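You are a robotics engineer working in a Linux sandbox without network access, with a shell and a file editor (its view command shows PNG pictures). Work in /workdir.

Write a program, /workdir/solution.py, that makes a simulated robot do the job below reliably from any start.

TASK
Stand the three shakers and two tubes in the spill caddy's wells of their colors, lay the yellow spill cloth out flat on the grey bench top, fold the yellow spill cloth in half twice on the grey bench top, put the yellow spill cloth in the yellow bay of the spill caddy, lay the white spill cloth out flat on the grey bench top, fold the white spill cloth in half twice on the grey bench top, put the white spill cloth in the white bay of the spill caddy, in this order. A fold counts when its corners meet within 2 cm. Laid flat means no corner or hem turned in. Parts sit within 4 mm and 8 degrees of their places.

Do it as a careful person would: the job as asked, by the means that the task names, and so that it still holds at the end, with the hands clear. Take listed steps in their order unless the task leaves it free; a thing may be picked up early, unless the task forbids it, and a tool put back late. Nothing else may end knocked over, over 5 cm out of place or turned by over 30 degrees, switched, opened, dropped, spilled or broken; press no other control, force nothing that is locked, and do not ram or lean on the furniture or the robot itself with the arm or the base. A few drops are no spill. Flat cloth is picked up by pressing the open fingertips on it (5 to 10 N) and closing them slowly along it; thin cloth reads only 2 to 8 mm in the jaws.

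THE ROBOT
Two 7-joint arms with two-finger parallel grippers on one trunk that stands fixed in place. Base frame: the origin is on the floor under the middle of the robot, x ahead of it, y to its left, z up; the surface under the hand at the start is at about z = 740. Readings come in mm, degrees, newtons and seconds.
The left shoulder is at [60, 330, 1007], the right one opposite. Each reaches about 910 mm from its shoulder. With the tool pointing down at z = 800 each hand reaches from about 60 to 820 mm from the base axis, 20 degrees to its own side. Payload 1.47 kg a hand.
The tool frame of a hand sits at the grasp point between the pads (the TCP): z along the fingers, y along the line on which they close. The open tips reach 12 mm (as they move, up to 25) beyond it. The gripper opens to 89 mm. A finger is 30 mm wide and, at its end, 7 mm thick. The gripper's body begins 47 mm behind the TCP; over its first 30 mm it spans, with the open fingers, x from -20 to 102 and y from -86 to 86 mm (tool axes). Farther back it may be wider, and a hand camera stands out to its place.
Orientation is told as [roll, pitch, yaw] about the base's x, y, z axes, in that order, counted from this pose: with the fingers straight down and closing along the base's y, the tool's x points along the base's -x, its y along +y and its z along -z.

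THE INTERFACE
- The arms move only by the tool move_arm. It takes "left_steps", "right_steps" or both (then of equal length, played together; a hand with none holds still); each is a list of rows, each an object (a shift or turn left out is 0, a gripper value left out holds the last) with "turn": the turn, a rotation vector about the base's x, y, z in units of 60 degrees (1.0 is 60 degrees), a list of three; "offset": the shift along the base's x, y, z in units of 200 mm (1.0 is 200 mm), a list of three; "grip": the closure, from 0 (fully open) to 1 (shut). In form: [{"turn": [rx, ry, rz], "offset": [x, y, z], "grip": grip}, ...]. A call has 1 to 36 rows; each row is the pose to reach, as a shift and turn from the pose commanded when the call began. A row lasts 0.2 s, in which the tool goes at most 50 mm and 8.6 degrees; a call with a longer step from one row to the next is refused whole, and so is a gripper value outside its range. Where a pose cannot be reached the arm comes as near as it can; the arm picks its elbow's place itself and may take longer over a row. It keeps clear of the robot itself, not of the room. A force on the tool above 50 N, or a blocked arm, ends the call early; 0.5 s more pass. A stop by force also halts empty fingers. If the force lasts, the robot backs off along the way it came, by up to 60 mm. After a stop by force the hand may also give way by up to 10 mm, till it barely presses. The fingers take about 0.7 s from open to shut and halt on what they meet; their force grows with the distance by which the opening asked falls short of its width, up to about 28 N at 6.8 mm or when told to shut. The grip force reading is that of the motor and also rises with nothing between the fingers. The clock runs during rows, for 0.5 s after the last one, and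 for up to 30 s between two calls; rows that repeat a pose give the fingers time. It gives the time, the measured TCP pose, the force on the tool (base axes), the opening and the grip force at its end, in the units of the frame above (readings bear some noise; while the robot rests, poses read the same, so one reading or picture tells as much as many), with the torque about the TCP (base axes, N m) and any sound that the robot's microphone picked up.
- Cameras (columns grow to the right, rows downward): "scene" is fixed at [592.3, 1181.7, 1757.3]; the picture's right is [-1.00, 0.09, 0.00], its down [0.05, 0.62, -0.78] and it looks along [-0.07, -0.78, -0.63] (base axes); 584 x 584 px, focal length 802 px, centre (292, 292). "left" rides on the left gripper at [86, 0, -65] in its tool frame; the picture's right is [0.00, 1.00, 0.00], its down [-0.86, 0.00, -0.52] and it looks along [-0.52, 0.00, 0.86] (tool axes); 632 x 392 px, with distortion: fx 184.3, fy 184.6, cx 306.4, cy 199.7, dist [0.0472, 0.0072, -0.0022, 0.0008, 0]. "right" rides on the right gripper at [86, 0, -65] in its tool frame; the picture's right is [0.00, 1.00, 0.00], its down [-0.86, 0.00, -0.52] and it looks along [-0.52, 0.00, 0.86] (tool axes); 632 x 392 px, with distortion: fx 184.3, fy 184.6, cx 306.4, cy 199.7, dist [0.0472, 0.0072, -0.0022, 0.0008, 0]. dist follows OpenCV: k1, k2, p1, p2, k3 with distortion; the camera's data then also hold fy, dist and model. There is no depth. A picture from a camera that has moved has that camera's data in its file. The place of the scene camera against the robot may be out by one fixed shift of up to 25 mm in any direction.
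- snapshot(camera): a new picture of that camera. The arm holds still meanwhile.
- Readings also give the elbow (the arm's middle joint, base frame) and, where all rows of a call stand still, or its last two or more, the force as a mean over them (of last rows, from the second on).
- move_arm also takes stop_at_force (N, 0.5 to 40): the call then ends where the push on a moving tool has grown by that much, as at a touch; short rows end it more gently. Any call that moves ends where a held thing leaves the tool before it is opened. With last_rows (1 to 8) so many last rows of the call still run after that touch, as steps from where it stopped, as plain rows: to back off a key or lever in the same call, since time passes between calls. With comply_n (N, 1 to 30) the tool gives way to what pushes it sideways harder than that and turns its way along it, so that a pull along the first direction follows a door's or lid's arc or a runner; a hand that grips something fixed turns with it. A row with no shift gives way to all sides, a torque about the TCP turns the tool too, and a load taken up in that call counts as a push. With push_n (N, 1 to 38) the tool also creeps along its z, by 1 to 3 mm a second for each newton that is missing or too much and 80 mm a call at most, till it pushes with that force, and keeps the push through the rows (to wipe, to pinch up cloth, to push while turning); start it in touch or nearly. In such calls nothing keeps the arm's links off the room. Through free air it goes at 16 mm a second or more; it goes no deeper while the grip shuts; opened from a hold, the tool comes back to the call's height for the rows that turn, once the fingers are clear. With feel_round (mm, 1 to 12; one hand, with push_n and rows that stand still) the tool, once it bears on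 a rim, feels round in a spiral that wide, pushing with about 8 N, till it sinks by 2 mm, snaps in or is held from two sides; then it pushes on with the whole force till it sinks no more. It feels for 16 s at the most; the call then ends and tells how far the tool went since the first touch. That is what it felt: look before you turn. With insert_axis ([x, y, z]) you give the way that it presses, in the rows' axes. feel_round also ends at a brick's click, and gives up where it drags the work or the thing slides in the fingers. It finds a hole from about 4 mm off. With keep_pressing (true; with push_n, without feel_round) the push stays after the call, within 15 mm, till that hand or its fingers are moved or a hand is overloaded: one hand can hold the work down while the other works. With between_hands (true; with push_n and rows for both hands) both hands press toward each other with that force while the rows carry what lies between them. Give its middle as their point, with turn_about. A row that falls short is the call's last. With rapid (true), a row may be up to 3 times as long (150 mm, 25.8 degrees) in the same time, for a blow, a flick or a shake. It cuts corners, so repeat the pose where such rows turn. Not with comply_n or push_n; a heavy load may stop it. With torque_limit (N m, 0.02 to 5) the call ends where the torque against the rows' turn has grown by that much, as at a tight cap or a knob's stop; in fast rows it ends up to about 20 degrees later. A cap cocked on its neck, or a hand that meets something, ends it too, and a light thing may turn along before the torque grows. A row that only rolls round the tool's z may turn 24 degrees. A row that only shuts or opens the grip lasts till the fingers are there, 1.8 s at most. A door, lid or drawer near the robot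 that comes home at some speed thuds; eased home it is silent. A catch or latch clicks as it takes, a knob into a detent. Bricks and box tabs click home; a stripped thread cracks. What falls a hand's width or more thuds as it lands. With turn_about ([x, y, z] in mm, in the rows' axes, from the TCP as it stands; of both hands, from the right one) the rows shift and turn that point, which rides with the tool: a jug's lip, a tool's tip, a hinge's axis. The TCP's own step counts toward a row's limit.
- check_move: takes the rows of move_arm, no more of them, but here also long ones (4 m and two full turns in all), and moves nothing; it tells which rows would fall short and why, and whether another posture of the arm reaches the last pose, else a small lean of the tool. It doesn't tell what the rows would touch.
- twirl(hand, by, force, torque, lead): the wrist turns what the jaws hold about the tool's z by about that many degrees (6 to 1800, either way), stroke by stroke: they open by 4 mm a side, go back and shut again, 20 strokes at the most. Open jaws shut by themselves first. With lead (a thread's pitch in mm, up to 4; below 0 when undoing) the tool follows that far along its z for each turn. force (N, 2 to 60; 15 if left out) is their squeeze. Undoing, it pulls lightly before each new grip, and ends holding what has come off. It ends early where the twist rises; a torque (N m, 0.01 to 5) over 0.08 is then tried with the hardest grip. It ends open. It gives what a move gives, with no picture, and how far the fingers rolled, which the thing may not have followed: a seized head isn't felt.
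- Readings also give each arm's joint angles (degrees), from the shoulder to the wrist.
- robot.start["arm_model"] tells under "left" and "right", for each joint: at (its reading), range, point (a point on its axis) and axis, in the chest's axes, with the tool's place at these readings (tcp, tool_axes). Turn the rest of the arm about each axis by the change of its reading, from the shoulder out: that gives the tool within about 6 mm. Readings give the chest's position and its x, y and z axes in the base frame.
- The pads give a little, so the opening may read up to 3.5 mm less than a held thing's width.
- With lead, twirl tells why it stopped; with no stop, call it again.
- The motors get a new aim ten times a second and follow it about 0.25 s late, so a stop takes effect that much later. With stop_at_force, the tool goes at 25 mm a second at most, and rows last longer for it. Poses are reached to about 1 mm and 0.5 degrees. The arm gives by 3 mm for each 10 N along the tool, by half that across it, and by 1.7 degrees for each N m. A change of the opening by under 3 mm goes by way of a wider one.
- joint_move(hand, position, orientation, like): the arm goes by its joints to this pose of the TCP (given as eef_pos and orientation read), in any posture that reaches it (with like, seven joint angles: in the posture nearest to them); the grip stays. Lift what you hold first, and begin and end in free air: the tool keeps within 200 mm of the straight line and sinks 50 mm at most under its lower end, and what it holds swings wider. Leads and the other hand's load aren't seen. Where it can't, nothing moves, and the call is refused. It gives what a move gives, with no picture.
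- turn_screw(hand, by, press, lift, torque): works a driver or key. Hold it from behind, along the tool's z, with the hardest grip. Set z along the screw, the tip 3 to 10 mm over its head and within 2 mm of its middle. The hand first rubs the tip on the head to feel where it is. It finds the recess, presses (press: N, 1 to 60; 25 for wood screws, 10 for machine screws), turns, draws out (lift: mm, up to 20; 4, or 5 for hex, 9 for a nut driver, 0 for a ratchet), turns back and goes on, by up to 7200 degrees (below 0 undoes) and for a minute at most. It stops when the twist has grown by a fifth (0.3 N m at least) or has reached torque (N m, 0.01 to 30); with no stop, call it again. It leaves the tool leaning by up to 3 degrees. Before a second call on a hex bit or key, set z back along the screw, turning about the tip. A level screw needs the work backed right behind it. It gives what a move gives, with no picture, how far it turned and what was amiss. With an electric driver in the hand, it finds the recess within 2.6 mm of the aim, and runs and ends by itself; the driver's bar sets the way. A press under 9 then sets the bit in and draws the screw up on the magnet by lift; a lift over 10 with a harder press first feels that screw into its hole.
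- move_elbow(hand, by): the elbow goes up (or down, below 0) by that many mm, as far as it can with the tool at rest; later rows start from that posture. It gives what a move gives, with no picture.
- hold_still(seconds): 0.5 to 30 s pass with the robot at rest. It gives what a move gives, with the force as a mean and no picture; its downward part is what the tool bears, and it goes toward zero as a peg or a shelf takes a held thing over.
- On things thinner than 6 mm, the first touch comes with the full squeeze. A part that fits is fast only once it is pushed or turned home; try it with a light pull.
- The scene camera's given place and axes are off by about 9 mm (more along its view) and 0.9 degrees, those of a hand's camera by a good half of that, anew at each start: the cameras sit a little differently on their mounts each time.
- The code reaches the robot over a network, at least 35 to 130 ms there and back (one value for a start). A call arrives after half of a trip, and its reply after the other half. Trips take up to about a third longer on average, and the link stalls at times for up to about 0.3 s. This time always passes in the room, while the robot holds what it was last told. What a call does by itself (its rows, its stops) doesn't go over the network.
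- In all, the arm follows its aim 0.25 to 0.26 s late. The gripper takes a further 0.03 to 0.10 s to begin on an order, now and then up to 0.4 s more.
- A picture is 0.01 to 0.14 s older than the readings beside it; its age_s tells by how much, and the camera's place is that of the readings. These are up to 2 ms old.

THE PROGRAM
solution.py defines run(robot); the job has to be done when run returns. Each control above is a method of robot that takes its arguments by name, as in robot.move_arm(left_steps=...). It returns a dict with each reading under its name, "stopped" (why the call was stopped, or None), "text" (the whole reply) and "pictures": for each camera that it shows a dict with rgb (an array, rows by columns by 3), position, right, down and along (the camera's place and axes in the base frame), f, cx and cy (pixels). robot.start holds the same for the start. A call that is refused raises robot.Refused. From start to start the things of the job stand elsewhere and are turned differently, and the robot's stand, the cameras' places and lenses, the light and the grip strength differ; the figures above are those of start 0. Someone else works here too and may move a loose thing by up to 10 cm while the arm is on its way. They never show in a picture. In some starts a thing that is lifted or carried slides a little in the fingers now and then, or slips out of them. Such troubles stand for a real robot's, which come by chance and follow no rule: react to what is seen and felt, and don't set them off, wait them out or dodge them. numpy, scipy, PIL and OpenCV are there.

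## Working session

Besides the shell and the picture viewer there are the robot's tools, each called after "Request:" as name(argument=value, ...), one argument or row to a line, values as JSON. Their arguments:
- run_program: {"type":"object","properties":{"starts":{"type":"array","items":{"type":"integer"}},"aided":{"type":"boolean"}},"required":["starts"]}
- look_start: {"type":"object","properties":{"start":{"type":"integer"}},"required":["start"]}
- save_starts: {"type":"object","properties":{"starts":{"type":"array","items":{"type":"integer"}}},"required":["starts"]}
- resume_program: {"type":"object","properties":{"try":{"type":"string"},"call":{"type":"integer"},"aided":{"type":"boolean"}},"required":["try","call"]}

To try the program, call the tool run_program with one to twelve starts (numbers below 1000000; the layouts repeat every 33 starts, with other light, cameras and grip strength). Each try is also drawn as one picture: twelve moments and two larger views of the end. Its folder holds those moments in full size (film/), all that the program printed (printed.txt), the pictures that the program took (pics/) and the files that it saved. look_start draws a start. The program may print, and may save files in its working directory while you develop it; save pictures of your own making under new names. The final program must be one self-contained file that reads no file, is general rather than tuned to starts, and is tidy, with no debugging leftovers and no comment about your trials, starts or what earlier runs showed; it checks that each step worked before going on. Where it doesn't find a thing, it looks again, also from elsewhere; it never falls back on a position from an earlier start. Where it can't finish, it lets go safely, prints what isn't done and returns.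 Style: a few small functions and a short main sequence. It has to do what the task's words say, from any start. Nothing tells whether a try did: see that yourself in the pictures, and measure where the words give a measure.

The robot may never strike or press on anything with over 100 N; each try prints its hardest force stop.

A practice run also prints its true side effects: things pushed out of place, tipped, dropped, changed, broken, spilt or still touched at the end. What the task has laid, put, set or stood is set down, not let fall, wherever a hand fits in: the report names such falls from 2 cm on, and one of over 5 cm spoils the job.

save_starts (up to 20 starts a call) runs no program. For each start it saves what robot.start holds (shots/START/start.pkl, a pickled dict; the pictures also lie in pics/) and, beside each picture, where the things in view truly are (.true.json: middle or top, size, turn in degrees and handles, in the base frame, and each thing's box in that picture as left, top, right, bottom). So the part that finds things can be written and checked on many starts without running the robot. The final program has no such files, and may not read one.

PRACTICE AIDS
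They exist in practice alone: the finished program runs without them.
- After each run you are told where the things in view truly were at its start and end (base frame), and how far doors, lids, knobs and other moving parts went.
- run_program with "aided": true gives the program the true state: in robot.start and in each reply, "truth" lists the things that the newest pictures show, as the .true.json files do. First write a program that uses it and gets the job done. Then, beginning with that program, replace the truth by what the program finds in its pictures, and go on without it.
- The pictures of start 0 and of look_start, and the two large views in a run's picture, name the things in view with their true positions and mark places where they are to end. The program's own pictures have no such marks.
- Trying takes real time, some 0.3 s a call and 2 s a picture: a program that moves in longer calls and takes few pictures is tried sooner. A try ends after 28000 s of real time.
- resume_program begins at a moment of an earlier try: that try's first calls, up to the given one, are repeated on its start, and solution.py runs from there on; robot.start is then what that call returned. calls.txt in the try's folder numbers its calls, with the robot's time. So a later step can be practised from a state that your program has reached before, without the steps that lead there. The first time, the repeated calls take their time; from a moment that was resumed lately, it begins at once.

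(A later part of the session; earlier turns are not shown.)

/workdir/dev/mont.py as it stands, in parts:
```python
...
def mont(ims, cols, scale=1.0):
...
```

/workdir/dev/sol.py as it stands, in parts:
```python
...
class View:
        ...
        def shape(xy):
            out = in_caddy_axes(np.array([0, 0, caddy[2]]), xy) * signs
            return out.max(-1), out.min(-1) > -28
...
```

```bash
cd /workdir; cat dev/parts/80_fold.py; cat dev/devx.py; cat solution.py; cat dev/dbg.py
```

```text
# ---------------------------------------------------------------- folding

FINGER = 7.0                # thickness of a fingertip
Pack = collections.namedtuple("Pack", "outline end hem corner top size")


def first_fold(rig, room, outline):
    """Pinches a ridge along the sheet's middle line, lifts it till both halves hang, and trails them down."""
    corners = np.array([corner.place for corner in outline.corners])
    middles = (corners + np.roll(corners, 1, 0)) / 2
    line = max(middles - np.roll(middles, 2, 0), key=lambda v: v[1])
    reach = np.linalg.norm(line) / 2 - 34
    grips, ways = {}, {}
    for hand in HANDS:
        spot = corners.mean(0) + SIDE[hand] * reach * unit(line) - P.get("off1", 4) * perp(unit(line))
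        grips[hand] = tips_at(spot, LAYER, wrist_turn(hand, spot, heading(SIDE[hand] * line)))
        end = tips_at((room.low[0] + 115, room.zone[1] + SIDE[hand] * reach), 13, 90 * SIDE[hand])
        ways[hand] = laying_way(end, HOME, 92, 230)
    hover(rig, grips)
    if pinch(rig, grips):
        if rig.move({hand: [raised(p, 125), raised(ways[hand][0], 12)] for hand, p in grips.items()}, step=20, settle=2):
            rig.move(ways, step=20)
        release(rig, HANDS, 36)


def side_towards(outline, direction):
    """The outward direction of that side of the cloth which most nearly faces this way."""
    long = outline.box()[1]
    return max((long, -long, perp(long), -perp(long)), key=lambda side: side @ direction)


def easy_turn(rig, hand, xy, direction):
    """Of the two turns that put the jaws square to that direction, the handier one."""
    turns = (wrist_turn(hand, xy, direction + flip) for flip in (90, -90))
    return min(turns, key=lambda turn: abs(turn - bearing(hand, xy)) + 0.2 * abs(turn - rig.aim[hand][3]))


def straddle(hold, out, height, drop, turn):
    """The stance with one fingertip on `hold` at that height, and the other one farther `out`, lower by `drop`."""
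    def stance(opening):
        span = max(opening, 2.4 * abs(drop), 10) + FINGER
        tilt = math.degrees(math.asin(drop / span))
        return tips_at(hold + out * (span - FINGER) / 2, height - drop * (1 - FINGER / span) / 2, turn, -tilt * out)
    return stance


def press_evenly(rig, hand, hold, out, height, drop, turn, jaws, force):
    """Sets both fingertips down and tilts the hand till they share the push; returns the stance that does so."""
    stance = straddle(hold, out, height, drop, turn)
    rig.move({hand: raised(stance(jaws), 24)}, step=25, settle=2, opening=jaws)
    idle_force, idle_moment = rig.force(hand), rig.moment(hand)
    rig.move({hand: raised(stance(jaws), -3)}, step=6, stop_at_force=5)
    rig.fingers([hand], [jaws] * 4, push_n=force)
    for _ in range(3):
        push = rig.force(hand) - idle_force
        moment = 1000 * (rig.moment(hand) - idle_moment) - np.cross(TIP * tool_axes(rig.pose[hand])[:, 2], push)
        share = np.clip(moment[:2] @ -perp(out) / max(push[2], 3) / (jaws + FINGER) * 2, -1, 1)
        print(f"share {share:.2f} drop {drop:.1f} z {rig.pose[hand][2] - stance(jaws)[2]:.1f}", push)  #DEV
        if abs(share) < 0.55:
            break
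        drop -= 1.2 * share
        level = straddle(hold, out, height, drop, turn)
        rig.play({hand: [rig.aim[hand] + level(jaws) - stance(jaws)] * 5}, [jaws] * 5, push_n=force)
        stance = level
    return stance


def pinch_rim(rig, hand, rim, out, span, layers, turn):
    """Holds the cloth down `span` inside its rim, and gathers all its layers up from outside with the other finger."""
    jaws, thickness = span + 7, layers * LAYER
    hover(rig, {hand: tips_at(rim + (7 - span) / 2 * out, 0, turn)}, jaws)
    stance = press_evenly(rig, hand, rim - span * out, out, thickness, thickness + P.get("drop", 1.0), turn, jaws, P.get("force", 10))
    rig.fingers([hand], [jaws, *np.linspace(jaws, 0, 11)[1:], 0], stance, push_n=P.get("force", 10))
    print("RIM", span, layers, rig.opening(hand), rig.reply[hand + "_grip_force"])  #DEV
    return holding(rig, [hand])


def second_fold(rig, outline, span=45, lean=40, height=26, over=0, aside=0):
    """Takes the strip by its right end and turns it over onto the left end."""
    middle, _, length, _ = outline.box()
    out = side_towards(outline, (0, -1))
    middle = middle + aside * perp(out)
    turn = easy_turn(rig, LEFT, middle, heading(out))
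    if pinch_rim(rig, LEFT, middle + out * length / 2, out, span, 2, turn):
        P["own"](rig, LEFT, "pinched")  #DEV
        start, end = length / 2 - span + 5, span + 5 - over - length / 2
        arc = ((start - 5, 28, -0.2), (0.55 * start, 58, 0.15), (0, 68, 0.5), (0.6 * end, 55, 0.8), (end, height, 1))
        rig.move({LEFT: [tips_at(middle + out * along, up, turn, out * lean * share) for along, up, share in arc]}, step=14, settle=2)
        P["own"](rig, LEFT, "end")  #DEV
    release(rig, [LEFT], 42, out * math.cos(math.radians(lean)))


def top_corner(view, corner, end, hem):
    """The corner of the uppermost layer: where the shade first falls off, going outward from the pack's middle."""
    steps = np.arange(-64, 16, 0.6)
    places = corner + steps[:, None, None] * end + steps[None, :, None] * hem
    rgb, top = view.sample(np.dstack([places, np.full(places.shape[:2], BENCH + 10)]))
    for axis, blur in enumerate(((1.2, 3.5), (3.5, 1.2))):
        shade = ndimage.gaussian_filter(np.log(rgb[..., :2].mean(-1)), blur)
        top &= ~np.maximum.accumulate(ndimage.correlate1d(shade, [1, 0, 0, 0, 0, -1, 0], axis) > 0.07, axis)
    cells = places[biggest_blob(ndimage.binary_opening(top, np.ones((11, 11))))]
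    P["close"] = (rgb, top)  #DEV
    return cells[np.argmax(cells @ (end + hem))] + 2 * (end + hem) if len(cells) else corner - 64 * (end + hem)


def close_look(rig, xy, direction):
    """A picture from low over xy, with the camera on that side of the hand if the arm allows."""
    choices = (camera_over(xy, BENCH + 170, wrist_turn(RIGHT, xy, direction + swing), lean)
               for lean in (17, 30) for swing in (0, 90, -90, 180))
    p = max(choices, key=lambda p: min(slack(RIGHT, p), 15))
    travel(rig, RIGHT, [at_height(p, 930), p], opening=FULL_OPEN)
    return rig.look(RIGHT)


def nearer_hand(xy):
    return RIGHT if gap(xy, shoulder(RIGHT)) < 660 else LEFT


def see_pack(rig, room, colour, end, hem):
    """The twice folded cloth, whose open sides face roughly those ways."""
    outline = see_cloth(rig, room, colour)
    end, hem = side_towards(outline, end), side_towards(outline, hem)
    near = outline.points[np.linalg.norm(outline.points - outline.points[np.argmax(outline.points @ (end + hem))], axis=1) < 30]
    corner = (near @ end).max() * end + (near @ hem).max() * hem
    spot = corner + 25 * (end + hem)
    top = top_corner(close_look(rig, spot, heading(end + hem)), corner, end, hem)
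    return Pack(outline, end, hem, corner, top, np.ptp(outline.points @ np.c_[end, hem], axis=0))


def slide_top(rig, pack, by):
    """Pins the lower layers' end with one finger, and slides the uppermost layer toward it with the other."""
    beside = pack.top - 24 * pack.hem
    reach = next((d for d in range(60) if pack.outline.depth(beside + d * pack.end) < 0), 0)
    hold = beside + (reach - 6) * pack.end
    hand, jaws = nearer_hand(hold), 52
    turn = easy_turn(rig, hand, hold, heading(pack.end))
    hover(rig, {hand: tips_at(hold - pack.end * jaws / 2, 0, turn)}, jaws)
    stance = press_evenly(rig, hand, hold, -pack.end, 3 * LAYER, -LAYER, turn, jaws, P.get("slideforce", 6))
    rig.fingers([hand], [*np.linspace(jaws, jaws - by, 1 + max(1, int(by / 4))), jaws - by, jaws - by], stance, push_n=P.get("slideforce", 6))
    P["own"](rig, hand, "slid")  #DEV
    withdraw(rig, [hand])


def pull_top(rig, spot, way, by, layers):
    """Pinches the uppermost layer alone and draws it that way."""
    hand = nearer_hand(spot)
    p = tips_at(spot, layers * LAYER, easy_turn(rig, hand, spot, heading(way)))
    hover(rig, {hand: p})
    if pinch(rig, {hand: p}, force=6, still=-way):
        rig.move({hand: rig.aim[hand] + [*(by * way), 4, 0, 0, 0]}, step=6, settle=1)
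        P["own"](rig, hand, "pulled")  #DEV
        release(rig, [hand], still=-way)


def lift_pack(rig, hand, rim, out, reach, span, turn):
    """Takes all four layers by that rim and lifts till they hang; tells whether that worked."""
    if pinch_rim(rig, hand, rim, out, span, 4, turn):
        way = [tips_at(rim - out * (span + back), up, turn) for back, up in ((2, 45), (37, 2 * reach - span + 30))]
        if rig.move({hand: way}, step=14, settle=3):
            P["own"](rig, hand, "hang")  #DEV
            return True
    release(rig, [hand], span + 5, -out)
    return False


def pack_way(middle, out, reach, span, turn, floor, slant=np.zeros(2)):
    """Poses that lay a hanging pack down round that middle, its held side ending toward `out`."""
    hang, run = 2 * reach - span, reach - span + 8
    profile = ((run + 62, hang + 26, 0), (run + 62, hang - 2, 0), (run + 35, hang - 12, 5), (22, 38, 15), (0, 14, 15))
    return [tips_at(middle + out * (run - back), floor + up, turn, slant - lean * out) for back, up, lean in profile]


def bay_ways(room, colour, reach, span, flip):
    """The ways to lay a pack into its bay with the hand's camera on that side of it, as (cost, out, poses)."""
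    middle, obstacles = bay_middle(room, colour), room.obstacles(None)
    ahead = towards(bearing(RIGHT, middle))
    for quarter, lean in itertools.product(range(4), (0, 10, 20, 30, 40)):
        out = towards(room.caddy[2] + 90 * quarter)
        way = pack_way(middle, out, reach, span, wrist_turn(RIGHT, middle, heading(out) + flip), FLOOR - BENCH, lean * ahead)
        spare = way_slack(RIGHT, [at_height(way[0], 940), *way])
        if spare > 0:
            free = min(room.clearance(way[-1] + [*(14 * out), 0, 0, 0, 0], span + 5, obstacles), *(room.clearance(p, 20, obstacles) for p in way))
            if free > 1:
                yield lean * (0.2 + abs(ahead @ perp(out)) + max(ahead @ out, 0)) / 10 - min(spare, 20) / 20 - min(free, 10) / 10, out, way


def bay_middle(room, colour):
    return on_caddy(room.caddy, BAYS[colour], FLOOR)[:2]


def stow(rig, room, colour, pack, span=45, aside=10):
    """Lifts the folded cloth by its crease and lays it into its bay."""
    out, middle, reach = -pack.hem, pack.outline.box()[0], pack.size[1] / 2
    rim = middle + out * reach + aside * pack.end
    plans = [(cost, turn, side, way) for flip in (90, -90) for turn in [wrist_turn(RIGHT, rim, heading(out) + flip)]
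             if way_slack(RIGHT, [tips_at(rim - out * span / 2, up, turn, -15 * out) for up in (0, 150)]) > -5
             for cost, side, way in bay_ways(room, colour, reach, span, flip)]
    if not plans:
        raise Trouble(f"the {colour} bay is out of reach")
    _, turn, side, way = min(plans, key=lambda plan: plan[0])
    way = [p + [*(aside * (pack.end @ perp(out)) * perp(side)), 0, 0, 0, 0] for p in way]
    print("bay", turn, side, way[0])  #DEV
    if lift_pack(rig, RIGHT, rim, out, reach, span, turn):
        if rig.move({RIGHT: [at_height(rig.aim[RIGHT], 965), at_height(way[0], 965)]}, step=30, settle=2):
            rig.move({RIGHT: way}, step=14)
        release(rig, [RIGHT], span + 5, -side)


from sol import *
import glob
def save(im,tag): cv2.imwrite(f's_{len(glob.glob("s_*.png")):02d}_{tag}.png',im)
def own(rig,hand,tag):
    v=rig.look(hand); u,w=v.pixels(rig.pose[hand][:3]+tool_axes(rig.pose[hand])[:,2]*40).astype(int)
    im=np.pad(v.rgb,((150,150),(150,150),(0,0)))[w-110+150:w+60+150,u-130+150:u+130+150,::-1].astype('u1').copy(); cv2.putText(im,tag,(2,12),0,.45,(0,0,255),1); save(im,'own'+tag)
def probe(rig,xy,d):
    h=nearer_hand(xy); p=pose(xy,792,easy_turn(rig,h,xy,d))
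    if gap(p,rig.aim[h])>20 or rig.aim[h][2]>800: travel(rig,h,[at_height(rig.aim[h],max(830,rig.aim[h][2])),at_height(p,830),p],opening=0)
    else: rig.move({h:[at_height(rig.aim[h],792),p]},settle=1)
    rig.move({h:at_height(p,760)},step=3,stop_at_force=2); z,f=rig.pose[h][2],rig.force(h)[2]
    rig.fingers([h],[0,0,0],push_n=4); z2,f2=rig.pose[h][2],rig.force(h)[2]
    return z2-TIP-BENCH,f'{z-TIP-BENCH:.1f}@{f:.0f}/{z2-TIP-BENCH:.1f}@{f2:.0f}'
P['own']=own
def record(rig,room,colour,end,hem,tag):
    P['tag']=tag; k=see_pack(rig,room,colour,end,hem); lag=(k.corner-k.top)@np.c_[k.end,k.hem]; rgb,top=P['close']
    im=np.clip(rgb*150/np.median(rgb[:40,:40,1]),0,255).astype('u1'); px=lambda p:tuple(int(v) for v in (((p-k.corner)@np.c_[k.end,k.hem]+64)/.6)[::-1])
    cv2.circle(im,px(k.top),2,(0,0,255),-1); cv2.circle(im,px(k.corner),2,(255,0,0),-1); im=im[::-1,::-1,::-1].transpose(1,0,2).copy()
    cv2.putText(im,tag,(1,118),0,.36,(0,0,160),1); cv2.putText(im,f'{k.size[0]:.0f}x{k.size[1]:.0f} {lag[0]:.0f},{lag[1]:.0f}',(1,130),0,.36,(0,0,160),1); save(im,'pack')
    print('PACK',len(glob.glob('s_*.png'))-1,colour,tag,f'size {k.size[0]:.1f} {k.size[1]:.1f} lag {lag[0]:.1f} {lag[1]:.1f}'); return k,lag
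def touch(rig,k):
    diag=unit(k.end+k.hem); out=[]
    for d in (14,22):
        h,t=probe(rig,k.corner+diag*(7-d),heading(diag)); out.append(f'{d}:{t}')
        if h>8.5: break
    print('TOUCH',*out); rise(rig)
def ends(rig,o,tag):
    hem=side_towards(o,OUT)
    for e in (perp(hem),-perp(hem)):
        c=o.points[np.argmax(o.points@(e+hem))]; spot=c+25*(e+hem); t=top_corner(close_look(rig,spot,heading(e+hem)),c,e,hem); rgb=P['close'][0]
        im=np.clip(rgb*150/np.median(rgb[:40,:40,1]),0,255).astype('u1')[::-1,::-1,::-1].transpose(1,0,2).copy(); cv2.putText(im,tag+'LR'[int(e[1]<0)],(1,130),0,.36,(0,0,160),1); save(im,'strip')
    rise(rig)
def shift(rig,room,k,out,span,aside):
    middle=k.outline.box()[0]; reach=((k.outline.points-middle)@out).max(); rim=middle+aside+out*reach; h=nearer_hand(rim); turn=easy_turn(rig,h,rim,heading(out))
    if lift_pack(rig,h,rim,out,reach,span,turn):
        rig.move({h:pack_way(room.zone+[-25,0]+aside,out,reach,span,turn,0)},step=14); release(rig,[h],span+5,-out)
import sys; sys.path.insert(0,'/workdir/dev')
from sol import *
from dbg import *
from devx import *
FOLDS=[dict(span=45,lean=38),dict(span=32,lean=38),dict(span=45,lean=48,height=28,aside=20),dict(span=26,lean=45,height=22,aside=15),dict(span=38,lean=48,height=24,over=6),dict(span=38,lean=38,height=26,aside=32)]
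MOVES=[('crease',45,0),('crease',45,22),('crease',32,0),('end',48,25),('hem',45,30),('crease',58,10),('crease',32,30)]
def cycle(rig,room,colour,n,j):
    o=flatten(rig,room,colour); print('FLAT')
    first_fold(rig,room,o); P['tag']='fold1'; room.cloths[colour]=np.array([room.low[0]+170,room.zone[1]]); o=see_cloth(rig,room,colour)
    if not (243<o.box()[2]<264 and o.box()[3]<137): print('BADFOLD1'); return None
    ends(rig,o,'f1')
    if (n//6+j)%4==3:
        hem=side_towards(o,OUT); e=perp(hem); c=o.points[np.argmax(o.points@(e+hem))]
        pull_top(rig,c-38*e-28*hem,e,12,2); P['tag']='shear'; o=see_cloth(rig,room,colour); ends(rig,o,'sh'); print('SHEAR')
    f=(n+j)%6; print('FOLD',f,FOLDS[f]); second_fold(rig,o,**FOLDS[f])
    k,lag=record(rig,room,colour,perp(OUT),OUT,f'fold{f}')
    if max(k.size)>165: return k
    for way in (['slide','pull'],['pull','slide'])[(n//3+j)%2]:
        if 11<lag[0]<45:
            if way=='slide': slide_top(rig,k,min(lag[0]-5,22))
            else: pull_top(rig,k.top-35*k.end-24*k.hem,k.end,lag[0]-3,4)
            k,lag=record(rig,room,colour,k.end,k.hem,way)
    touch(rig,k)
    for m in range(2):
        if max(k.size)>155: break
        q=(n+2*j+3*m)%7; side,span,off=MOVES[q]; out,across={'crease':(-k.hem,k.end),'end':(k.end,k.hem),'hem':(k.hem,k.end)}[side]
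        shift(rig,room,k,out,span,across*off); room.cloths[colour]=room.zone
        k,lag=record(rig,room,colour,k.end,k.hem,f'{side}{span}+{off}')
        if np.linalg.norm(lag)<26: touch(rig,k)
    return k
def run(robot):
    np.set_printoptions(precision=1,suppress=True,linewidth=250)
    s=Spy(robot); rig=Rig(s); room=Room(); n=start_no()
    try:
        first_survey(rig,room)
        print('bench',room.low,room.high,'caddy',room.caddy,'mount',rig.mount[RIGHT])
        stock_bottles(rig,room); print('BOTTLES DONE')
        for ci,colour in enumerate(BAYS):
            choose_zone(room,colour); print('zone',room.zone); P['tag']='first'
            for j in range(3):
                k=cycle(rig,room,colour,n,2*ci+j)
                if k is None: continue
                if j>0 or time.time()-s.t0>3000: break
                rise(rig); drag_out(rig,room,k.outline,[min(k.outline.corners,key=lambda c:gap(c.place,k.corner))]); P['tag']='undo'
            if ci==0:
                stow(rig,room,colour,k)
                w=look_at(rig,RIGHT,bay_middle(room,colour),1000,0); save(np.clip(w.sample(Grid.around(bay_middle(room,colour),110,.78).at(752))[0],0,255).astype('u1')[::-1,::-1,::-1],'bay')
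        print('DONE')
    except Exception: print(traceback.format_exc())
"""wraps the robot for logging; redirects prints to log.txt"""
import sys,os,time,json,traceback,numpy as np
class Spy:
    def __init__(s,robot):
        s.r=robot; s.Refused=robot.Refused; s.start=robot.start; s.n=0; s.t=0; s.t0=time.time(); s.truth={}; s.quiet=False
        s.keep(robot.start)
        s.out=sys.stdout; sys.stdout=open('log.txt','w',buffering=1)
    def keep(s,r):
        for t in r.get('truth',[]): s.truth[t['name']]=t
    def __getattr__(s,name):
        def call(**kw):
            r=getattr(s.r,name)(**kw); s.n+=1; s.keep(r); s.t=r.get('t',s.t)
            if name=='snapshot': print(f'   #{s.n} snap',(sorted(__import__('glob').glob('pics/*.png')) or [kw['camera']])[-1]); return r
            hs=[h for h in ('left','right') if h+'_steps' in kw or kw.get('hand')==h]
            o={k:v for k,v in kw.items() if not k.endswith('_steps')}
            if 't' in r:
                print(f"   #{s.n} t={r['t']} rt={time.time()-s.t0:.0f}",name if name!='move_arm' else '',o or '',*[f"{h[0].upper()}{len(kw.get(h+'_steps',[]))} {r[h+'_eef_pos']} {r[h+'_orientation']} F{r[h+'_contact_force']} w{r[h+'_opening']} g{r[h+'_grip_force']} J{[round(j) for j in r[h+'_joint angles']]} E{[round(j) for j in r[h+'_elbow']]}" for h in hs])
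            for l in r['text'].split('\n'):
                if not l.startswith(('t:','left_','right_','chest','left joints','right joints')): print('   TEXT',l[:260])
            return r
        return call
def start_no(): return int(os.getcwd().split('start')[-1])
```

```bash
cd /workdir; grep -n "def second_fold" -A45 dev/70_cloth_run014.py.txt | head -120; ls runs | sed 's/_start.*//' | uniq -c; ls runs/014_start100 runs/015_start112 | head -120; ls dev/parts_015
```

```text
221:def second_fold(rig, room, outline):
222-    middle, axis, _, _ = outline.box()
223-    across = -perp(axis * np.sign(axis[1]))
224-    grip = pose(middle - across * P.get("toridge", 0), TOUCH + 4, wrist_turn(RIGHT, middle, heading(across)))
225-    end = pose((room.low[0] + 110, room.zone[1]), TOUCH + 18, 90)
226-    fold_over(rig, {RIGHT: grip}, {RIGHT: end}, P.get("w2", PINCH), P.get("f2", 7), P.get("lean2", 0))
227-
228-
229-def bay_middle(room, colour):
230-    return on_caddy(room.caddy, BAYS[colour], FLOOR)[:2]
231-
232-
233-def bay_stance(room, colour, skew):
234-    """The best pose for laying a folded cloth in its bay, with the hand turned by `skew` against the cloth's sides."""
235-    xy, obstacles = bay_middle(room, colour), room.obstacles(None)
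236-    stances = [pose(xy, TOUCH + 16, wrist_turn(RIGHT, xy, room.caddy[2] + skew + k * 90)) for k in range(4)]
237-    return max(stances, key=lambda p: min(way_slack(RIGHT, [p, at_height(p, CARRY)]), room.clearance(p, 70, obstacles)))
238-
239-
240-def stow(rig, room, colour, outline):
241-    middle, axis, _, _ = outline.box()
242-    along = max((axis, -axis, perp(axis), -perp(axis)), key=lambda v: v[0])
243-    width, skew = P.get("w3", 70), P.get("skew", 0)
244-    spot = middle + P.get("du", 0) * along + P.get("dv", 0) * perp(along)
245-    grip = pose(spot, TOUCH + 14, wrist_turn(RIGHT, spot, heading(along) + skew))
246-    hover(rig, {RIGHT: grip}, width)
247-    if not pinch(rig, {RIGHT: grip}, width, P.get("f3", 8)):
248-        return
249-    rig.move({RIGHT: at_height(grip, 900)}, step=15, settle=2)
250-    P.get("hang", lambda: 0)()  #DEV
251-    put = bay_stance(room, colour, skew)
252-    put[:2] += Rotation.from_euler("z", put[3] - grip[3], degrees=True).apply([*(spot - middle), 0])[:2]
253-    rig.move({RIGHT: [at_height(grip, 935), at_height(put, 935), raised(put, 50)]}, step=30, settle=2)
254-    rig.move({RIGHT: raised(put, -8)}, step=10, stop_at_force=2)
255-    release(rig, [RIGHT], width)
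      1 003
      1 004
      1 005
      1 006
      1 007
      1 008
      4 009
      8 010
     12 011
      1 012
     12 013
     12 014
     12 015
     12 016
runs/014_start100:
b_white.png
b_yellow.png
calls.txt
film
film.png
log.txt
o_00_yellow.png
o_01_yellow.png
o_02_yellow.png
o_03_yellow.png
o_04_yellow.png
o_05_yellow.png
o_06_yellow.png
o_07_white.png
o_08_white.png
o_09_white.png
o_10_white.png
o_11_white.png
o_12_white.png
o_13_white.png
o_14_white.png
o_15_white.png
o_16_white.png
pics
printed.txt
s_00_fold1.png
s_01_hang.png
s_02_fold2.png
s_03_hang.png
s_04_fold1.png
s_05_hang.png
s_06_fold2.png
s_07_hang.png
solution.py

runs/015_start112:
calls.txt
film
film.png
log.txt
o_00_yellow.png
o_01_yellow.png
o_02_yellow.png
o_03_yellow.png
o_04_yellow.png
o_05_yellow.png
o_06_yellow.png
o_07_white.png
o_08_white.png
o_09_white.png
o_10_white.png
o_11_white.png
o_12_white.png
o_13_white.png
pics
printed.txt
s_00_closefold1.png
s_01_ownpinched.png
s_02_ownend.png
s_03_ownopen.png
s_04_ownswept.png
s_05_closefold_a[25,22,40].png
s_06_ownhang.png
s_07_closeend.png
s_08_ownhang.png
s_09_closecrease.png
s_10_ownhang.png
s_11_bay.png
s_12_closefold1.png
s_13_ownhang.png
s_14_ownhalf.png
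s_15_ownend.png
s_16_closefold_b[].png
s_17_ownhang.png
s_18_closecrease.png
s_19_ownhang.png
s_20_closehem.png
solution.py
10_core.py
20_view.py
30_find.py
40_room.py
50_bottles.py
60_outline.py
70_cloth.py
```

```bash
cd /workdir; cat dev/parts/50_bottles.py; cat dev/mock.py; cat dev/t17.py; cat dev/strip.py dev/mont.py
```

```text
# ---------------------------------------------------------------- bottles

GRIP_DEPTH = 15.0           # the TCP sits this far under the top of a cap
HOVER = 886.0               # TCP height with the fingertips just above the tallest bottle
CARRY = 950.0
LEANS = (0, 15, 28, 40, 48, 56, 63)


def jaws_for(colour):
    return 2 * BOTTLES[colour][0] + 26


def best_stance(room, hand, colour, xy, foot, lean):
    """The best pose with that lean for holding a bottle that stands at xy, or None."""
    obstacles, found = room.obstacles(without=colour), []
    for swing in range(-150, 151, 15):
        turn = bearing(hand, xy) + swing
        p = pose(xy, foot + BOTTLES[colour][1] - GRIP_DEPTH, turn, lean * towards(turn))
        reach = min(slack(hand, p), slack(hand, at_height(p, CARRY)))
        free = room.clearance(p, jaws_for(colour), obstacles) if reach > 3 else 0
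        if free > 5:
            found.append((min(free, 25) + 0.3 * min(reach, 40) - 0.03 * abs(swing), swing, p))
    return max(found)[2] if found else None


def carry_way(start, end):
    """Poses at carrying height between two stances, along which a held bottle stays upright."""
    lean = np.linalg.norm(end[4:])
    return [pose(p, CARRY, p[3], lean * towards(p[3])) for p in np.linspace(start, end, 7)]


def free_spots(room, colour):
    """Bare places for putting a bottle down, those best reached by both hands first."""
    xy = BENCH_GRID.xy[::8, ::8]
    free = (ndimage.distance_transform_edt(room.bare)[::8, ::8] * BENCH_GRID.step > 45) & (beyond_caddy(room.caddy, xy) > 70)
    for name, place in room.bottles.items():
        if place is not None and name != colour and name not in room.seated:
            free &= np.linalg.norm(xy - place, axis=-1) > 120
    return sorted(xy[free], key=lambda spot: gap(spot, (500, -20)))[:6]


def plan_transfer(room, colour, direct):
    """(hand, pick pose, put pose) for a bottle: to its well if `direct`, else to a handier spot; or None."""
    start = room.bottles[colour]
    goals = [room.well(colour)] if direct else [spot for spot in free_spots(room, colour) if gap(spot, start) > 60]
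    for lean in LEANS:
        for hand in [RIGHT] if direct else [RIGHT, LEFT]:
            pick = best_stance(room, hand, colour, start, BENCH, lean)
            for goal in goals if pick is not None else []:
                put = best_stance(room, hand, colour, goal, FLOOR if direct else BENCH, lean)
                if put is not None and way_slack(hand, carry_way(pick, put)) > 0:
                    return hand, pick, put
        if direct and lean >= 40:
            break
    return None


def holds_bottle(rig, hand, colour):
    return abs(rig.opening(hand) - 2 * BOTTLES[colour][0] + 1) < 5


def let_go(rig, hand, opening):
    rig.fingers([hand], [opening])
    rig.move({hand: at_height(rig.aim[hand], max(CARRY, rig.aim[hand][2]))}, step=25)


def grasp_bottle(rig, hand, colour):
    """Shuts the fingers and lifts; tells whether the bottle came along."""
    rig.fingers([hand], [2 * BOTTLES[colour][0] + 6, 0])
    if holds_bottle(rig, hand, colour):
        rig.move({hand: at_height(rig.aim[hand], CARRY)}, step=25)
    else:
        let_go(rig, hand, jaws_for(colour))
    return holds_bottle(rig, hand, colour)


def pick_bottle(rig, room, hand, colour, pick):
    """Lifts a standing bottle; returns how far its axis lies to the camera side of the TCP, or None."""
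    travel(rig, hand, [at_height(pick, CARRY), at_height(pick, HOVER)], opening=FULL_OPEN)
    room.bottles[colour] = seen = measure_cap(rig.look(hand), colour, BENCH + BOTTLES[colour][1], pick)
    print("seen", colour, seen, pick[3:])  #DEV
    if seen is None:
        room.misses.append((colour, pick))
    if seen is None or gap(seen, pick) > 12:
        return None
    pick = pose(seen, *pick[2:4], pick[4:])
    rig.move({hand: at_height(pick, HOVER - 8)}, opening=jaws_for(colour), settle=2)
    room.bottles[colour] = None
    if not rig.move({hand: pick}, step=12, stop_at_force=5):
        return let_go(rig, hand, jaws_for(colour))
    offset = (seen - rig.pose[hand][:2]) @ towards(pick[3])
    if grasp_bottle(rig, hand, colour):
        return offset
    return room.misses.append((colour, pick))


def lower_bottle(rig, hand, put):
    """Lowers the held bottle till it bears on something; tells whether that is about as low as `put`."""
    rig.move({hand: raised(put, -8)}, step=12, stop_at_force=4)
    return rig.pose[hand][2] < put[2] + 16


def over_well(rig, room, colour, put):
    """Carries the held bottle over its well, wherever the caddy now is; returns the stance there, or None."""
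    lean = np.linalg.norm(put[4:])
    for _ in range(3):
        if put is None or not rig.move({RIGHT: carry_way(rig.aim[RIGHT], put)}, settle=2):
            return None
        if not caddy_in_place(room, rig.look(RIGHT)):
            find_caddy(rig, room, opening=None)
            if gap(put, room.well(colour)) < 12:
                rig.move({RIGHT: at_height(put, CARRY)}, settle=2)
        if gap(put, room.well(colour)) < 12:
            return put if holds_bottle(rig, RIGHT, colour) else None
        put = best_stance(room, RIGHT, colour, room.well(colour), FLOOR, lean)
    return None


def insert_bottle(rig, put):
    """Lowers the held bottle into the well under it, feeling for the hole if it lands on the rim."""
    on_rim = raised(put, RIM - FLOOR)
    rig.move({RIGHT: at_height(put, CARRY - 8)})
    for _ in range(3):
        if lower_bottle(rig, RIGHT, put):
            return True
        if rig.pose[RIGHT][2] > on_rim[2] + 14:
            return False
        touched = rig.pose[RIGHT][2]
        rig.move({RIGHT: at_height(put, touched + 4)})
    if lower_bottle(rig, RIGHT, put):
        return True
    rig.fingers([RIGHT], [0, 0], push_n=6, feel_round=5, insert_axis=[0, 0, -1])
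    return rig.pose[RIGHT][2] < put[2] + 16


def put_down(rig, room, hand, colour, way):
    rig.move({hand: way[:-1]}, settle=1)
    if holds_bottle(rig, hand, colour):
        lower_bottle(rig, hand, way[-1])
    let_go(rig, hand, jaws_for(colour))
    room.misses.clear()


def free_stance(room, hand, colour, lean):
    stances = (best_stance(room, hand, colour, spot, BENCH, lean) for spot in free_spots(room, colour))
    stance = next((p for p in stances if p is not None), None)
    if stance is None:
        raise Trouble(f"there is no free spot for the {colour} bottle")
    return stance


def set_aside(rig, room, hand, colour, put):
    put_down(rig, room, hand, colour, carry_way(rig.aim[hand], put) + [put])
    room.bottles[colour] = put[:2]


def is_seated(room, view, colour):
    cap = Grid.around(room.well(colour), 60, 2.0)
    inside = np.linalg.norm(cap.xy - room.well(colour), axis=-1) < BOTTLES[colour][0] - 4
    return coloured(view.sample(cap.at(FLOOR + BOTTLES[colour][1]))[0], colour)[inside].mean() > 0.75


def transfer(rig, room, colour, direct, plan):
    hand, pick, put = plan
    lean = np.linalg.norm(put[4:])
    offset = pick_bottle(rig, room, hand, colour, pick)
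    if offset is None:
        return
    if not direct:
        return set_aside(rig, room, hand, colour, put)
    put = over_well(rig, room, colour, put)
    print("well", colour, room.well(colour), offset, room.caddy)  #DEV
    if put is not None and insert_bottle(rig, pose(room.well(colour) - offset * towards(put[3]), *put[2:4], put[4:])):
        let_go(rig, hand, jaws_for(colour))
        view = rig.look(hand)
        caddy_in_place(room, view)
        if is_seated(room, view, colour):
            room.seated.add(colour)
    elif holds_bottle(rig, hand, colour):
        rig.move({hand: at_height(rig.aim[hand], CARRY)}, step=25)
        set_aside(rig, room, hand, colour, free_stance(room, hand, colour, lean))


def fallen_grips(room, colour, lying):
    """Ways to take a fallen bottle, as (hand, pose): slanted to stand it up, or else from straight above."""
    axis, obstacles = towards(lying[2]), room.obstacles(without=colour)
    for hand in (RIGHT, LEFT):
        near_cap = lying[:2] + (BOTTLES[colour][1] / 2 - 18) * axis
        p = pose(near_cap, BENCH + 31, wrist_turn(hand, near_cap, lying[2]), -30 * axis)
        if way_slack(hand, [p, at_height(p, CARRY)]) > 3 and room.clearance(p, jaws_for(colour), obstacles) > 6:
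            yield hand, p
    upright = [(hand, pose(lying, BENCH + 27, wrist_turn(hand, lying, lying[2] + flip))) for hand in HANDS for flip in (0, 180)]
    upright = [(hand, p) for hand, p in upright if way_slack(hand, [p, at_height(p, CARRY)]) > 0]
    yield from sorted(upright, key=lambda grip: -room.clearance(raised(grip[1], 34), jaws_for(colour), obstacles))


def raise_fallen(rig, room, colour):
    """Stands a fallen bottle on a free spot, or first lays it there if the slanted hand cannot get at it."""
    rough, room.bottles[colour] = room.bottles[colour], None
    views = [look_at(rig, RIGHT if rough[1] < 150 else LEFT, rough[:2] + shift, 1030) for shift in ((0, 45), (-30, -45))]
    standing, fit = spot_cap(views, colour, BENCH + BOTTLES[colour][1], Grid.around(rough, 160, 2.0))
    if fit > 0.55:
        room.bottles[colour] = standing
        return
    lying, fit = spot_fallen(views, colour, Grid.around(rough, 160, 2.0))
    hand, pick = next(fallen_grips(room, colour, lying), (None, None))
    print("fallen", colour, lying, fit, hand, pick)  #DEV
    if fit < 0.55 or hand is None:
        return room.misses.append((colour, rough))
    slanted = pick[4:].any()
    put = free_stance(room, hand, colour, 60 if slanted else 0)
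    if not slanted:
        put = pose(put, BENCH + 30, wrist_turn(hand, put, bearing(hand, put) - 50 * SIDE[hand] + pick[3] - lying[2]))
    travel(rig, hand, [at_height(pick, CARRY), at_height(pick, HOVER)], opening=jaws_for(colour))
    if not rig.move({hand: pick}, step=12, stop_at_force=5):
        rig.move({hand: raised(rig.aim[hand], 3)})
    if grasp_bottle(rig, hand, colour):
        put_down(rig, room, hand, colour, [pose(put, CARRY, put[3]), at_height(put, CARRY), put])


def next_transfer(room):
    """The handiest bottle to move next, as (colour, direct, plan), or None."""
    waiting = [colour for colour in BOTTLES.keys() - room.seated if room.bottles[colour] is not None]
    waiting.sort(key=lambda colour: gap(room.bottles[colour], shoulder(RIGHT)))
    for direct in (True, False):
        plans = [(colour, direct, plan) for colour in waiting for plan in [plan_transfer(room, colour, direct)] if plan]
        if plans:
            return min(plans, key=lambda choice: np.linalg.norm(choice[2][1][4:]))
    return None


def stock_bottles(rig, room):
    for _ in range(30):
        waiting = [colour for colour in BOTTLES if colour not in room.seated]
        if not waiting:
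            return
        if any(room.bottles[colour] is None for colour in waiting):
            survey(rig, room)
        fallen = [colour for colour in waiting if room.bottles[colour] is not None and len(room.bottles[colour]) == 3]
        choice = None if fallen else next_transfer(room)
        print("transfer", choice and choice[:2], {c: room.bottles[c] for c in waiting}, choice and choice[2])  #DEV
        if fallen:
            raise_fallen(rig, room, fallen[0])
        elif choice is not None:
            transfer(rig, room, *choice)
        else:
            room.bottles[waiting[0]] = None
    raise Trouble("not in their wells: " + ", ".join(waiting))


from off import *
from t12 import room_of
import devx
class Fake:
    class Refused(Exception): pass
    def __init__(s):
        s.P={h:PARKED[h][:3].copy() for h in HANDS}; s.A={h:tool_axes(PARKED[h]) for h in HANDS}; s.w={h:88.6 for h in HANDS}; s.t={h:0. for h in HANDS}; s.low=[]; s.n=0; s.start=s.reply()
    def reply(s):
        r={'stopped':None,'text':'','t':0}
        for h in HANDS:
            r[h+'_eef_pos']=s.P[h].tolist(); r[h+'_orientation']=Rotation.from_matrix(s.A[h]*[-1,1,-1]).as_euler('xyz',degrees=True).tolist()
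            r[h+'_joint angles']=[0]*6+[SIDE[h]*(s.t[h]-bearing(h,s.P[h]))]; r[h+'_opening']=max(s.w[h],6); r[h+'_contact_force']=[0,0,0]; r[h+'_moment']=[0,0,0]; r[h+'_grip_force']=0; r[h+'_elbow']=(shoulder(h)+[0,90*(s.n%3==0),290]).tolist()
        return r
    def move_arm(s,**kw):
        s.n+=1
        for h in HANDS:
            rows=kw.get(h+'_steps')
            if not rows: continue
            assert len(rows)<=36; P0,A0=s.P[h].copy(),s.A[h].copy()
            for r in rows:
                P=P0+200*np.array(r.get('offset',[0,0,0])); A=Rotation.from_rotvec(60*np.array(r.get('turn',[0,0,0])),degrees=True).as_matrix()@A0
                assert np.linalg.norm(P-s.P[h])<=50 and np.degrees(Rotation.from_matrix(A@s.A[h].T).magnitude())<=8.6,(P,s.P[h])
                s.P[h],s.A[h]=P,A; s.w[h]=88.6*(1-r['grip']) if 'grip' in r else s.w[h]
                lean=unit(A[:2,2])*math.degrees(math.acos(np.clip(-A[2,2],-1,1))); t=-heading(tool_axes(pose((0,0),0,0,lean)).T@A[:,0]); s.t[h]+=wrap(t-s.t[h])
                p=np.array([*P,s.t[h],*lean]); sl=slack(h,p)
                if sl<0: s.low.append((h,p.round(),round(sl)))
        return s.reply()
    def move_elbow(s,**kw): return s.reply()
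    def joint_move(s,**kw): return s.reply()
    def snapshot(s,camera):
        f=sorted(glob.glob(f'/workdir/runs/014_start100/pics/*_{camera}.png'))[3]; return {'pictures':{camera:load(f).picture}}
def outline_of(run,k,shift=None):
    L=[l for l in open(f'/workdir/runs/{run}/log.txt') if l.startswith('SEE')][k]; f=glob.glob(f'/workdir/runs/{run}/o_{k:02d}*')[0]; im=cv2.imread(f); c=np.array([float(x) for x in L.split('[')[1].split(']')[0].split()])
    g=Grid.around(c if shift is None else shift,210,1.25); rgb=im[::-1,::-1,::-1].astype('f4')+1
    m=(yellowness(rgb) if 'yellow' in f else whiteness(rgb))>.45
    if 'white' in f and 'first' in L: m[:,int(168+(65/1.25)):]=False
    return Outline(biggest_blob(ndimage.binary_opening(ndimage.binary_fill_holes(ndimage.binary_closing(m,iterations=3)))),g),im,g
def rect(c,a,b,t=0):
    g=Grid.around(c,200,1.5); d=g.xy-c; return Outline((abs(d@towards(t))<a/2)&(abs(d@perp(towards(t)))<b/2),g)
from mock import *
import tempfile,io,contextlib,sol; os.chdir(tempfile.mkdtemp()); np.set_printoptions(precision=0,suppress=True,linewidth=200)
sys.path.insert(0,'/workdir'); import solution as S
def fake_see(rig,room,colour):
    t=P.get('tag'); sol.look_at(rig,RIGHT,room.zone,1120)
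    return rect(room.zone,249,249,4) if t in('first','undo') else rect(np.array([room.low[0]+170,room.zone[1]]),128,254,2) if t in ('fold1','shear') else rect(room.zone+[-30,60],128,131,3)
sol.see_cloth=S.see_cloth=fake_see
real=sol.top_corner
def tc(v,c,e,h): real(v,c,e,h); return c-20*e-4*h
sol.top_corner=devx.top_corner=tc
for s in (28,23,10):
  for ci,col in enumerate(BAYS):
    r=room_of(s); choose_zone(r,col); f=Fake(); rig=Rig(f)
    with contextlib.redirect_stdout(io.StringIO()) as o:
        for j in range(4):
            P['tag']='first'; k=S.cycle(rig,r,col,s,j); rise(rig); drag_out(rig,r,k.outline,[min(k.outline.corners,key=lambda c:gap(c.place,k.corner))])
        stow(rig,r,col,k)
    print(s,col,f.n,len(f.low),min([w for w in f.low if w[0]==RIGHT],key=lambda w:w[2],default=0),min([w for w in f.low if w[0]==LEFT],key=lambda w:w[2],default=0),[l for l in o.getvalue().split('\n') if l.startswith('bay')])
"""strip.py run colour scale starts... : one row of outline pictures per start"""
import sys,glob,cv2,numpy as np
run,col,scale=sys.argv[1],sys.argv[2],float(sys.argv[3]); rows=[]; first=int(__import__('os').environ.get('FIRST',1)); N=int(__import__('os').environ.get('N',7))
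for s in sys.argv[4:]:
    fs=sorted(glob.glob(f'/workdir/runs/{run}_start{s}/o_*{col}*.png')); fs=fs[first:first+N] if first>=0 else fs[first:]
    ims=[cv2.resize(cv2.imread(f),None,fx=scale,fy=scale,interpolation=cv2.INTER_AREA) for f in fs] or [np.zeros((20,20,3),'u1')]
    r=np.hstack(ims); cv2.putText(r,s,(2,14),0,.5,(255,255,255),2); rows.append(r)
W=max(r.shape[1] for r in rows); cv2.imwrite('/workdir/dev/view/a.png',np.vstack([np.pad(r,((0,0),(0,W-r.shape[1]),(0,0))) for r in rows]))
import sys, numpy as np, cv2
def mont(ims, cols, scale=1.0):
    ims=[cv2.resize(i,None,fx=scale,fy=scale,interpolation=cv2.INTER_AREA if scale<1 else cv2.INTER_CUBIC) if scale!=1 else i for i in ims]
    h=max(i.shape[0] for i in ims); w=max(i.shape[1] for i in ims)
    rows=(len(ims)+cols-1)//cols
    out=np.zeros((rows*h,cols*w,3),np.uint8)
    for k,i in enumerate(ims):
        if i.ndim==2: i=cv2.cvtColor(i,cv2.COLOR_GRAY2BGR)
        out[k//cols*h:k//cols*h+i.shape[0],k%cols*w:k%cols*w+i.shape[1]]=i
    return out
if __name__=='__main__':
    out,cols,scale=sys.argv[1],int(sys.argv[2]),float(sys.argv[3])
    ims=[]
    for f in sys.argv[4:]:
        i=cv2.imread(f); cv2.putText(i,f[-28:],(4,16),0,0.5,(0,0,255),1); ims.append(i)
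    cv2.imwrite(out,mont(ims,cols,scale))
```

```bash
cd /workdir; python3 - <<'E'
import sys,glob,cv2; sys.path.insert(0,'dev')
from mont import mont
ims=[]
for s in range(100,112):
    fs=sorted(glob.glob(f'runs/014_start{s}/s_*.png'))
    if len(fs)>=3:
        print(s,[ (f.split('/')[-1],cv2.imread(f).shape[:2]) for f in fs[:3]])
        ims+= [cv2.imread(f) for f in fs[1:3]]
cv2.imwrite('dev/view/a.png',mont(ims[:12],4,0.9))
E
```

```text
100 [('s_00_fold1.png', (90, 180)), ('s_01_hang.png', (120, 140)), ('s_02_fold2.png', (90, 180))]
101 [('s_00_fold1.png', (90, 180)), ('s_01_hang.png', (120, 140)), ('s_02_fold2.png', (90, 180))]
102 [('s_00_fold1.png', (90, 180)), ('s_01_hang.png', (120, 140)), ('s_02_fold2.png', (90, 180))]
105 [('s_00_fold1.png', (90, 180)), ('s_01_hang.png', (120, 140)), ('s_02_fold2.png', (90, 180))]
107 [('s_00_fold1.png', (90, 180)), ('s_01_hang.png', (120, 140)), ('s_02_fold2.png', (90, 180))]
109 [('s_00_fold1.png', (90, 180)), ('s_01_hang.png', (120, 140)), ('s_02_fold2.png', (90, 180))]
110 [('s_00_fold1.png', (90, 180)), ('s_01_hang.png', (120, 140)), ('s_02_fold2.png', (90, 180))]
111 [('s_00_fold1.png', (90, 180)), ('s_01_hang.png', (120, 140)), ('s_02_fold2.png', (90, 180))]
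```

```bash
cd /workdir; python3 - <<'E'
import sys,glob,cv2; sys.path.insert(0,'dev')
from mont import mont
ims=[]
for s in (100,101,102,105,107,109,110,111):
    fs=sorted(glob.glob(f'runs/014_start{s}/s_*.png'))
    ims+= [cv2.imread(f) for f in fs[:3]]
cv2.imwrite('dev/view/a.png',mont(ims,6,1.6))
E
sed -n 185,220p dev/70_cloth_run014.py.txt; cat runs/014_start100/solution.py | head -60; grep -h "PINCH\|PROBE\|probe" runs/014_start10[0-2]/log.txt | tail -30
```

```text
        P["tag"] = "drag" if plan is None else "lay"  #DEV
        if plan is None:
            drag_out(rig, room, outline)
            areas.clear()
        else:
            lay_out(rig, room, *plan)
        room.cloths[colour] = room.zone + [30, 0]
    raise Trouble(f"the {colour} cloth does not lie flat")


def fold_over(rig, grips, ends, width, force, lean):
    """Pinches a ridge along the line of the fold, lifts it till both halves hang, and trails them to `ends`."""
    hover(rig, grips, width)
    if not pinch(rig, grips, width, force):
        return
    ways = {hand: laying_way(raised(end, lean / 3), HOME, (SHEET - width) / 2 - 8, P.get("foldrun", 230)) for hand, end in ends.items()}
    for way in ways.values():
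        way[-2][4:] = way[-1][4:] = lean * OUT
    if rig.move({hand: [raised(p, 125), raised(ways[hand][0], 12)] for hand, p in grips.items()}, step=20, settle=2):
        P.get("hang", lambda: 0)()  #DEV
        rig.move(ways, step=20)
    release(rig, list(grips), P.get("letgo", 36))


def first_fold(rig, room, outline):
    middle, axis, _, _ = outline.box()
    line = max((axis, -axis, perp(axis), -perp(axis)), key=lambda v: v[1])
    reach = SHEET / 2 - P.get("inset", 34)
    grips, ends = {}, {}
    for hand in HANDS:
        spot = middle + SIDE[hand] * reach * line
        grips[hand] = pose(spot, TOUCH, wrist_turn(hand, spot, heading(SIDE[hand] * line)))
        ends[hand] = pose((room.low[0] + 85, room.zone[1] + SIDE[hand] * reach), TOUCH + 11, 90 * SIDE[hand])
    fold_over(rig, grips, ends, PINCH, 7, P.get("lean1", 0))


import sys; sys.path.insert(0,'/workdir/dev')
from sol import *
from dbg import *
from devx import *
VAR={100:dict(),101:dict(lean1=25,lean2=25,skew=90),102:dict(w2=70,skew=45,du=15,dv=15),103:dict(lean1=25,lean2=25,w2=70,w3=85,f3=10),
     104:dict(toridge=20,skew=90,w3=85,f3=10),105:dict(lean1=25,lean2=25,toridge=20,skew=-45,du=15,dv=15),106:dict(foldrun=290,facing=180,w3=50),107:dict(lean2=32,foldrun=290,facing=180,skew=90,w3=50),
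     108:dict(facing=180,w2=70,toridge=20,skew=90,du=20),109:dict(facing=90,lean1=15,lean2=15,letgo=50,dv=20),110:dict(facing=90,lean2=25,w2=85,f2=10,skew=-45,du=20,dv=20,w3=55),111:dict(facing=180,lean2=25,toridge=-15,skew=90,du=-20)}
def run(robot):
    np.set_printoptions(precision=1,suppress=True,linewidth=250)
    s=Spy(robot); rig=Rig(s); room=Room(); P.update(VAR[start_no()]); print(P)
    try:
        first_survey(rig,room)
        print('bench',room.low,room.high,'caddy',room.caddy,'mount',rig.mount[RIGHT])
        stock_bottles(rig,room); print('BOTTLES DONE')
        for colour in BAYS:
          try:
            choose_zone(room,colour); print('zone',room.zone); P['tag']='first'
            o=flatten(rig,room,colour); print('FLAT')
            P['hang']=lambda:0
            first_fold(rig,room,o); P['tag']='fold1'; room.cloths[colour]=np.array([room.low[0]+140,room.zone[1]]); o=see_cloth(rig,room,colour); probes(rig,o,'fold1'); low_look(rig,o.centre,245,805,'fold1')
            P['hang']=lambda:low_look(rig,rig.pose[RIGHT],300,835,'hang')
            second_fold(rig,room,o); P['tag']='fold2'; o=see_cloth(rig,room,colour); probes(rig,o,'fold2'); low_look(rig,o.centre,190,805,'fold2')
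            stow(rig,room,colour,o)
            for t in (0,):
                v=look_at(rig,RIGHT,bay_middle(room,colour),1020,t); cv2.imwrite(f'b_{colour}.png',np.clip(v.sample(Grid.around(bay_middle(room,colour),130,1.0).at(755))[0],0,255).astype('u1')[::-1,::-1,::-1])
            print('STOWED')
          except Trouble: print(traceback.format_exc()); break
        print('DONE')
    except Exception: print(traceback.format_exc())
PROBE fold1 6.3@2/5.4@3 5.9@2/5.3@3
PROBE fold2 7.1@2/6.2@3 4.4@2/3.7@3
PROBE fold1 6.9@3/5.9@4 5.4@2/5.0@5
PROBE fold2 6.1@2/5.5@4 12.0@2/11.2@3
PROBE fold1 6.5@2/5.4@2 6.0@1/5.3@4
PROBE fold2 5.8@1/4.9@3 7.1@1/6.3@3
PROBE fold1 6.0@0/5.3@4 5.3@2/4.9@4
PROBE fold2 10.8@1/9.8@3 7.7@1/6.7@3
PROBE fold1 6.4@1/5.6@3 5.7@2/4.9@3
PROBE fold2 8.3@1/7.1@3 6.7@2/5.7@3
```

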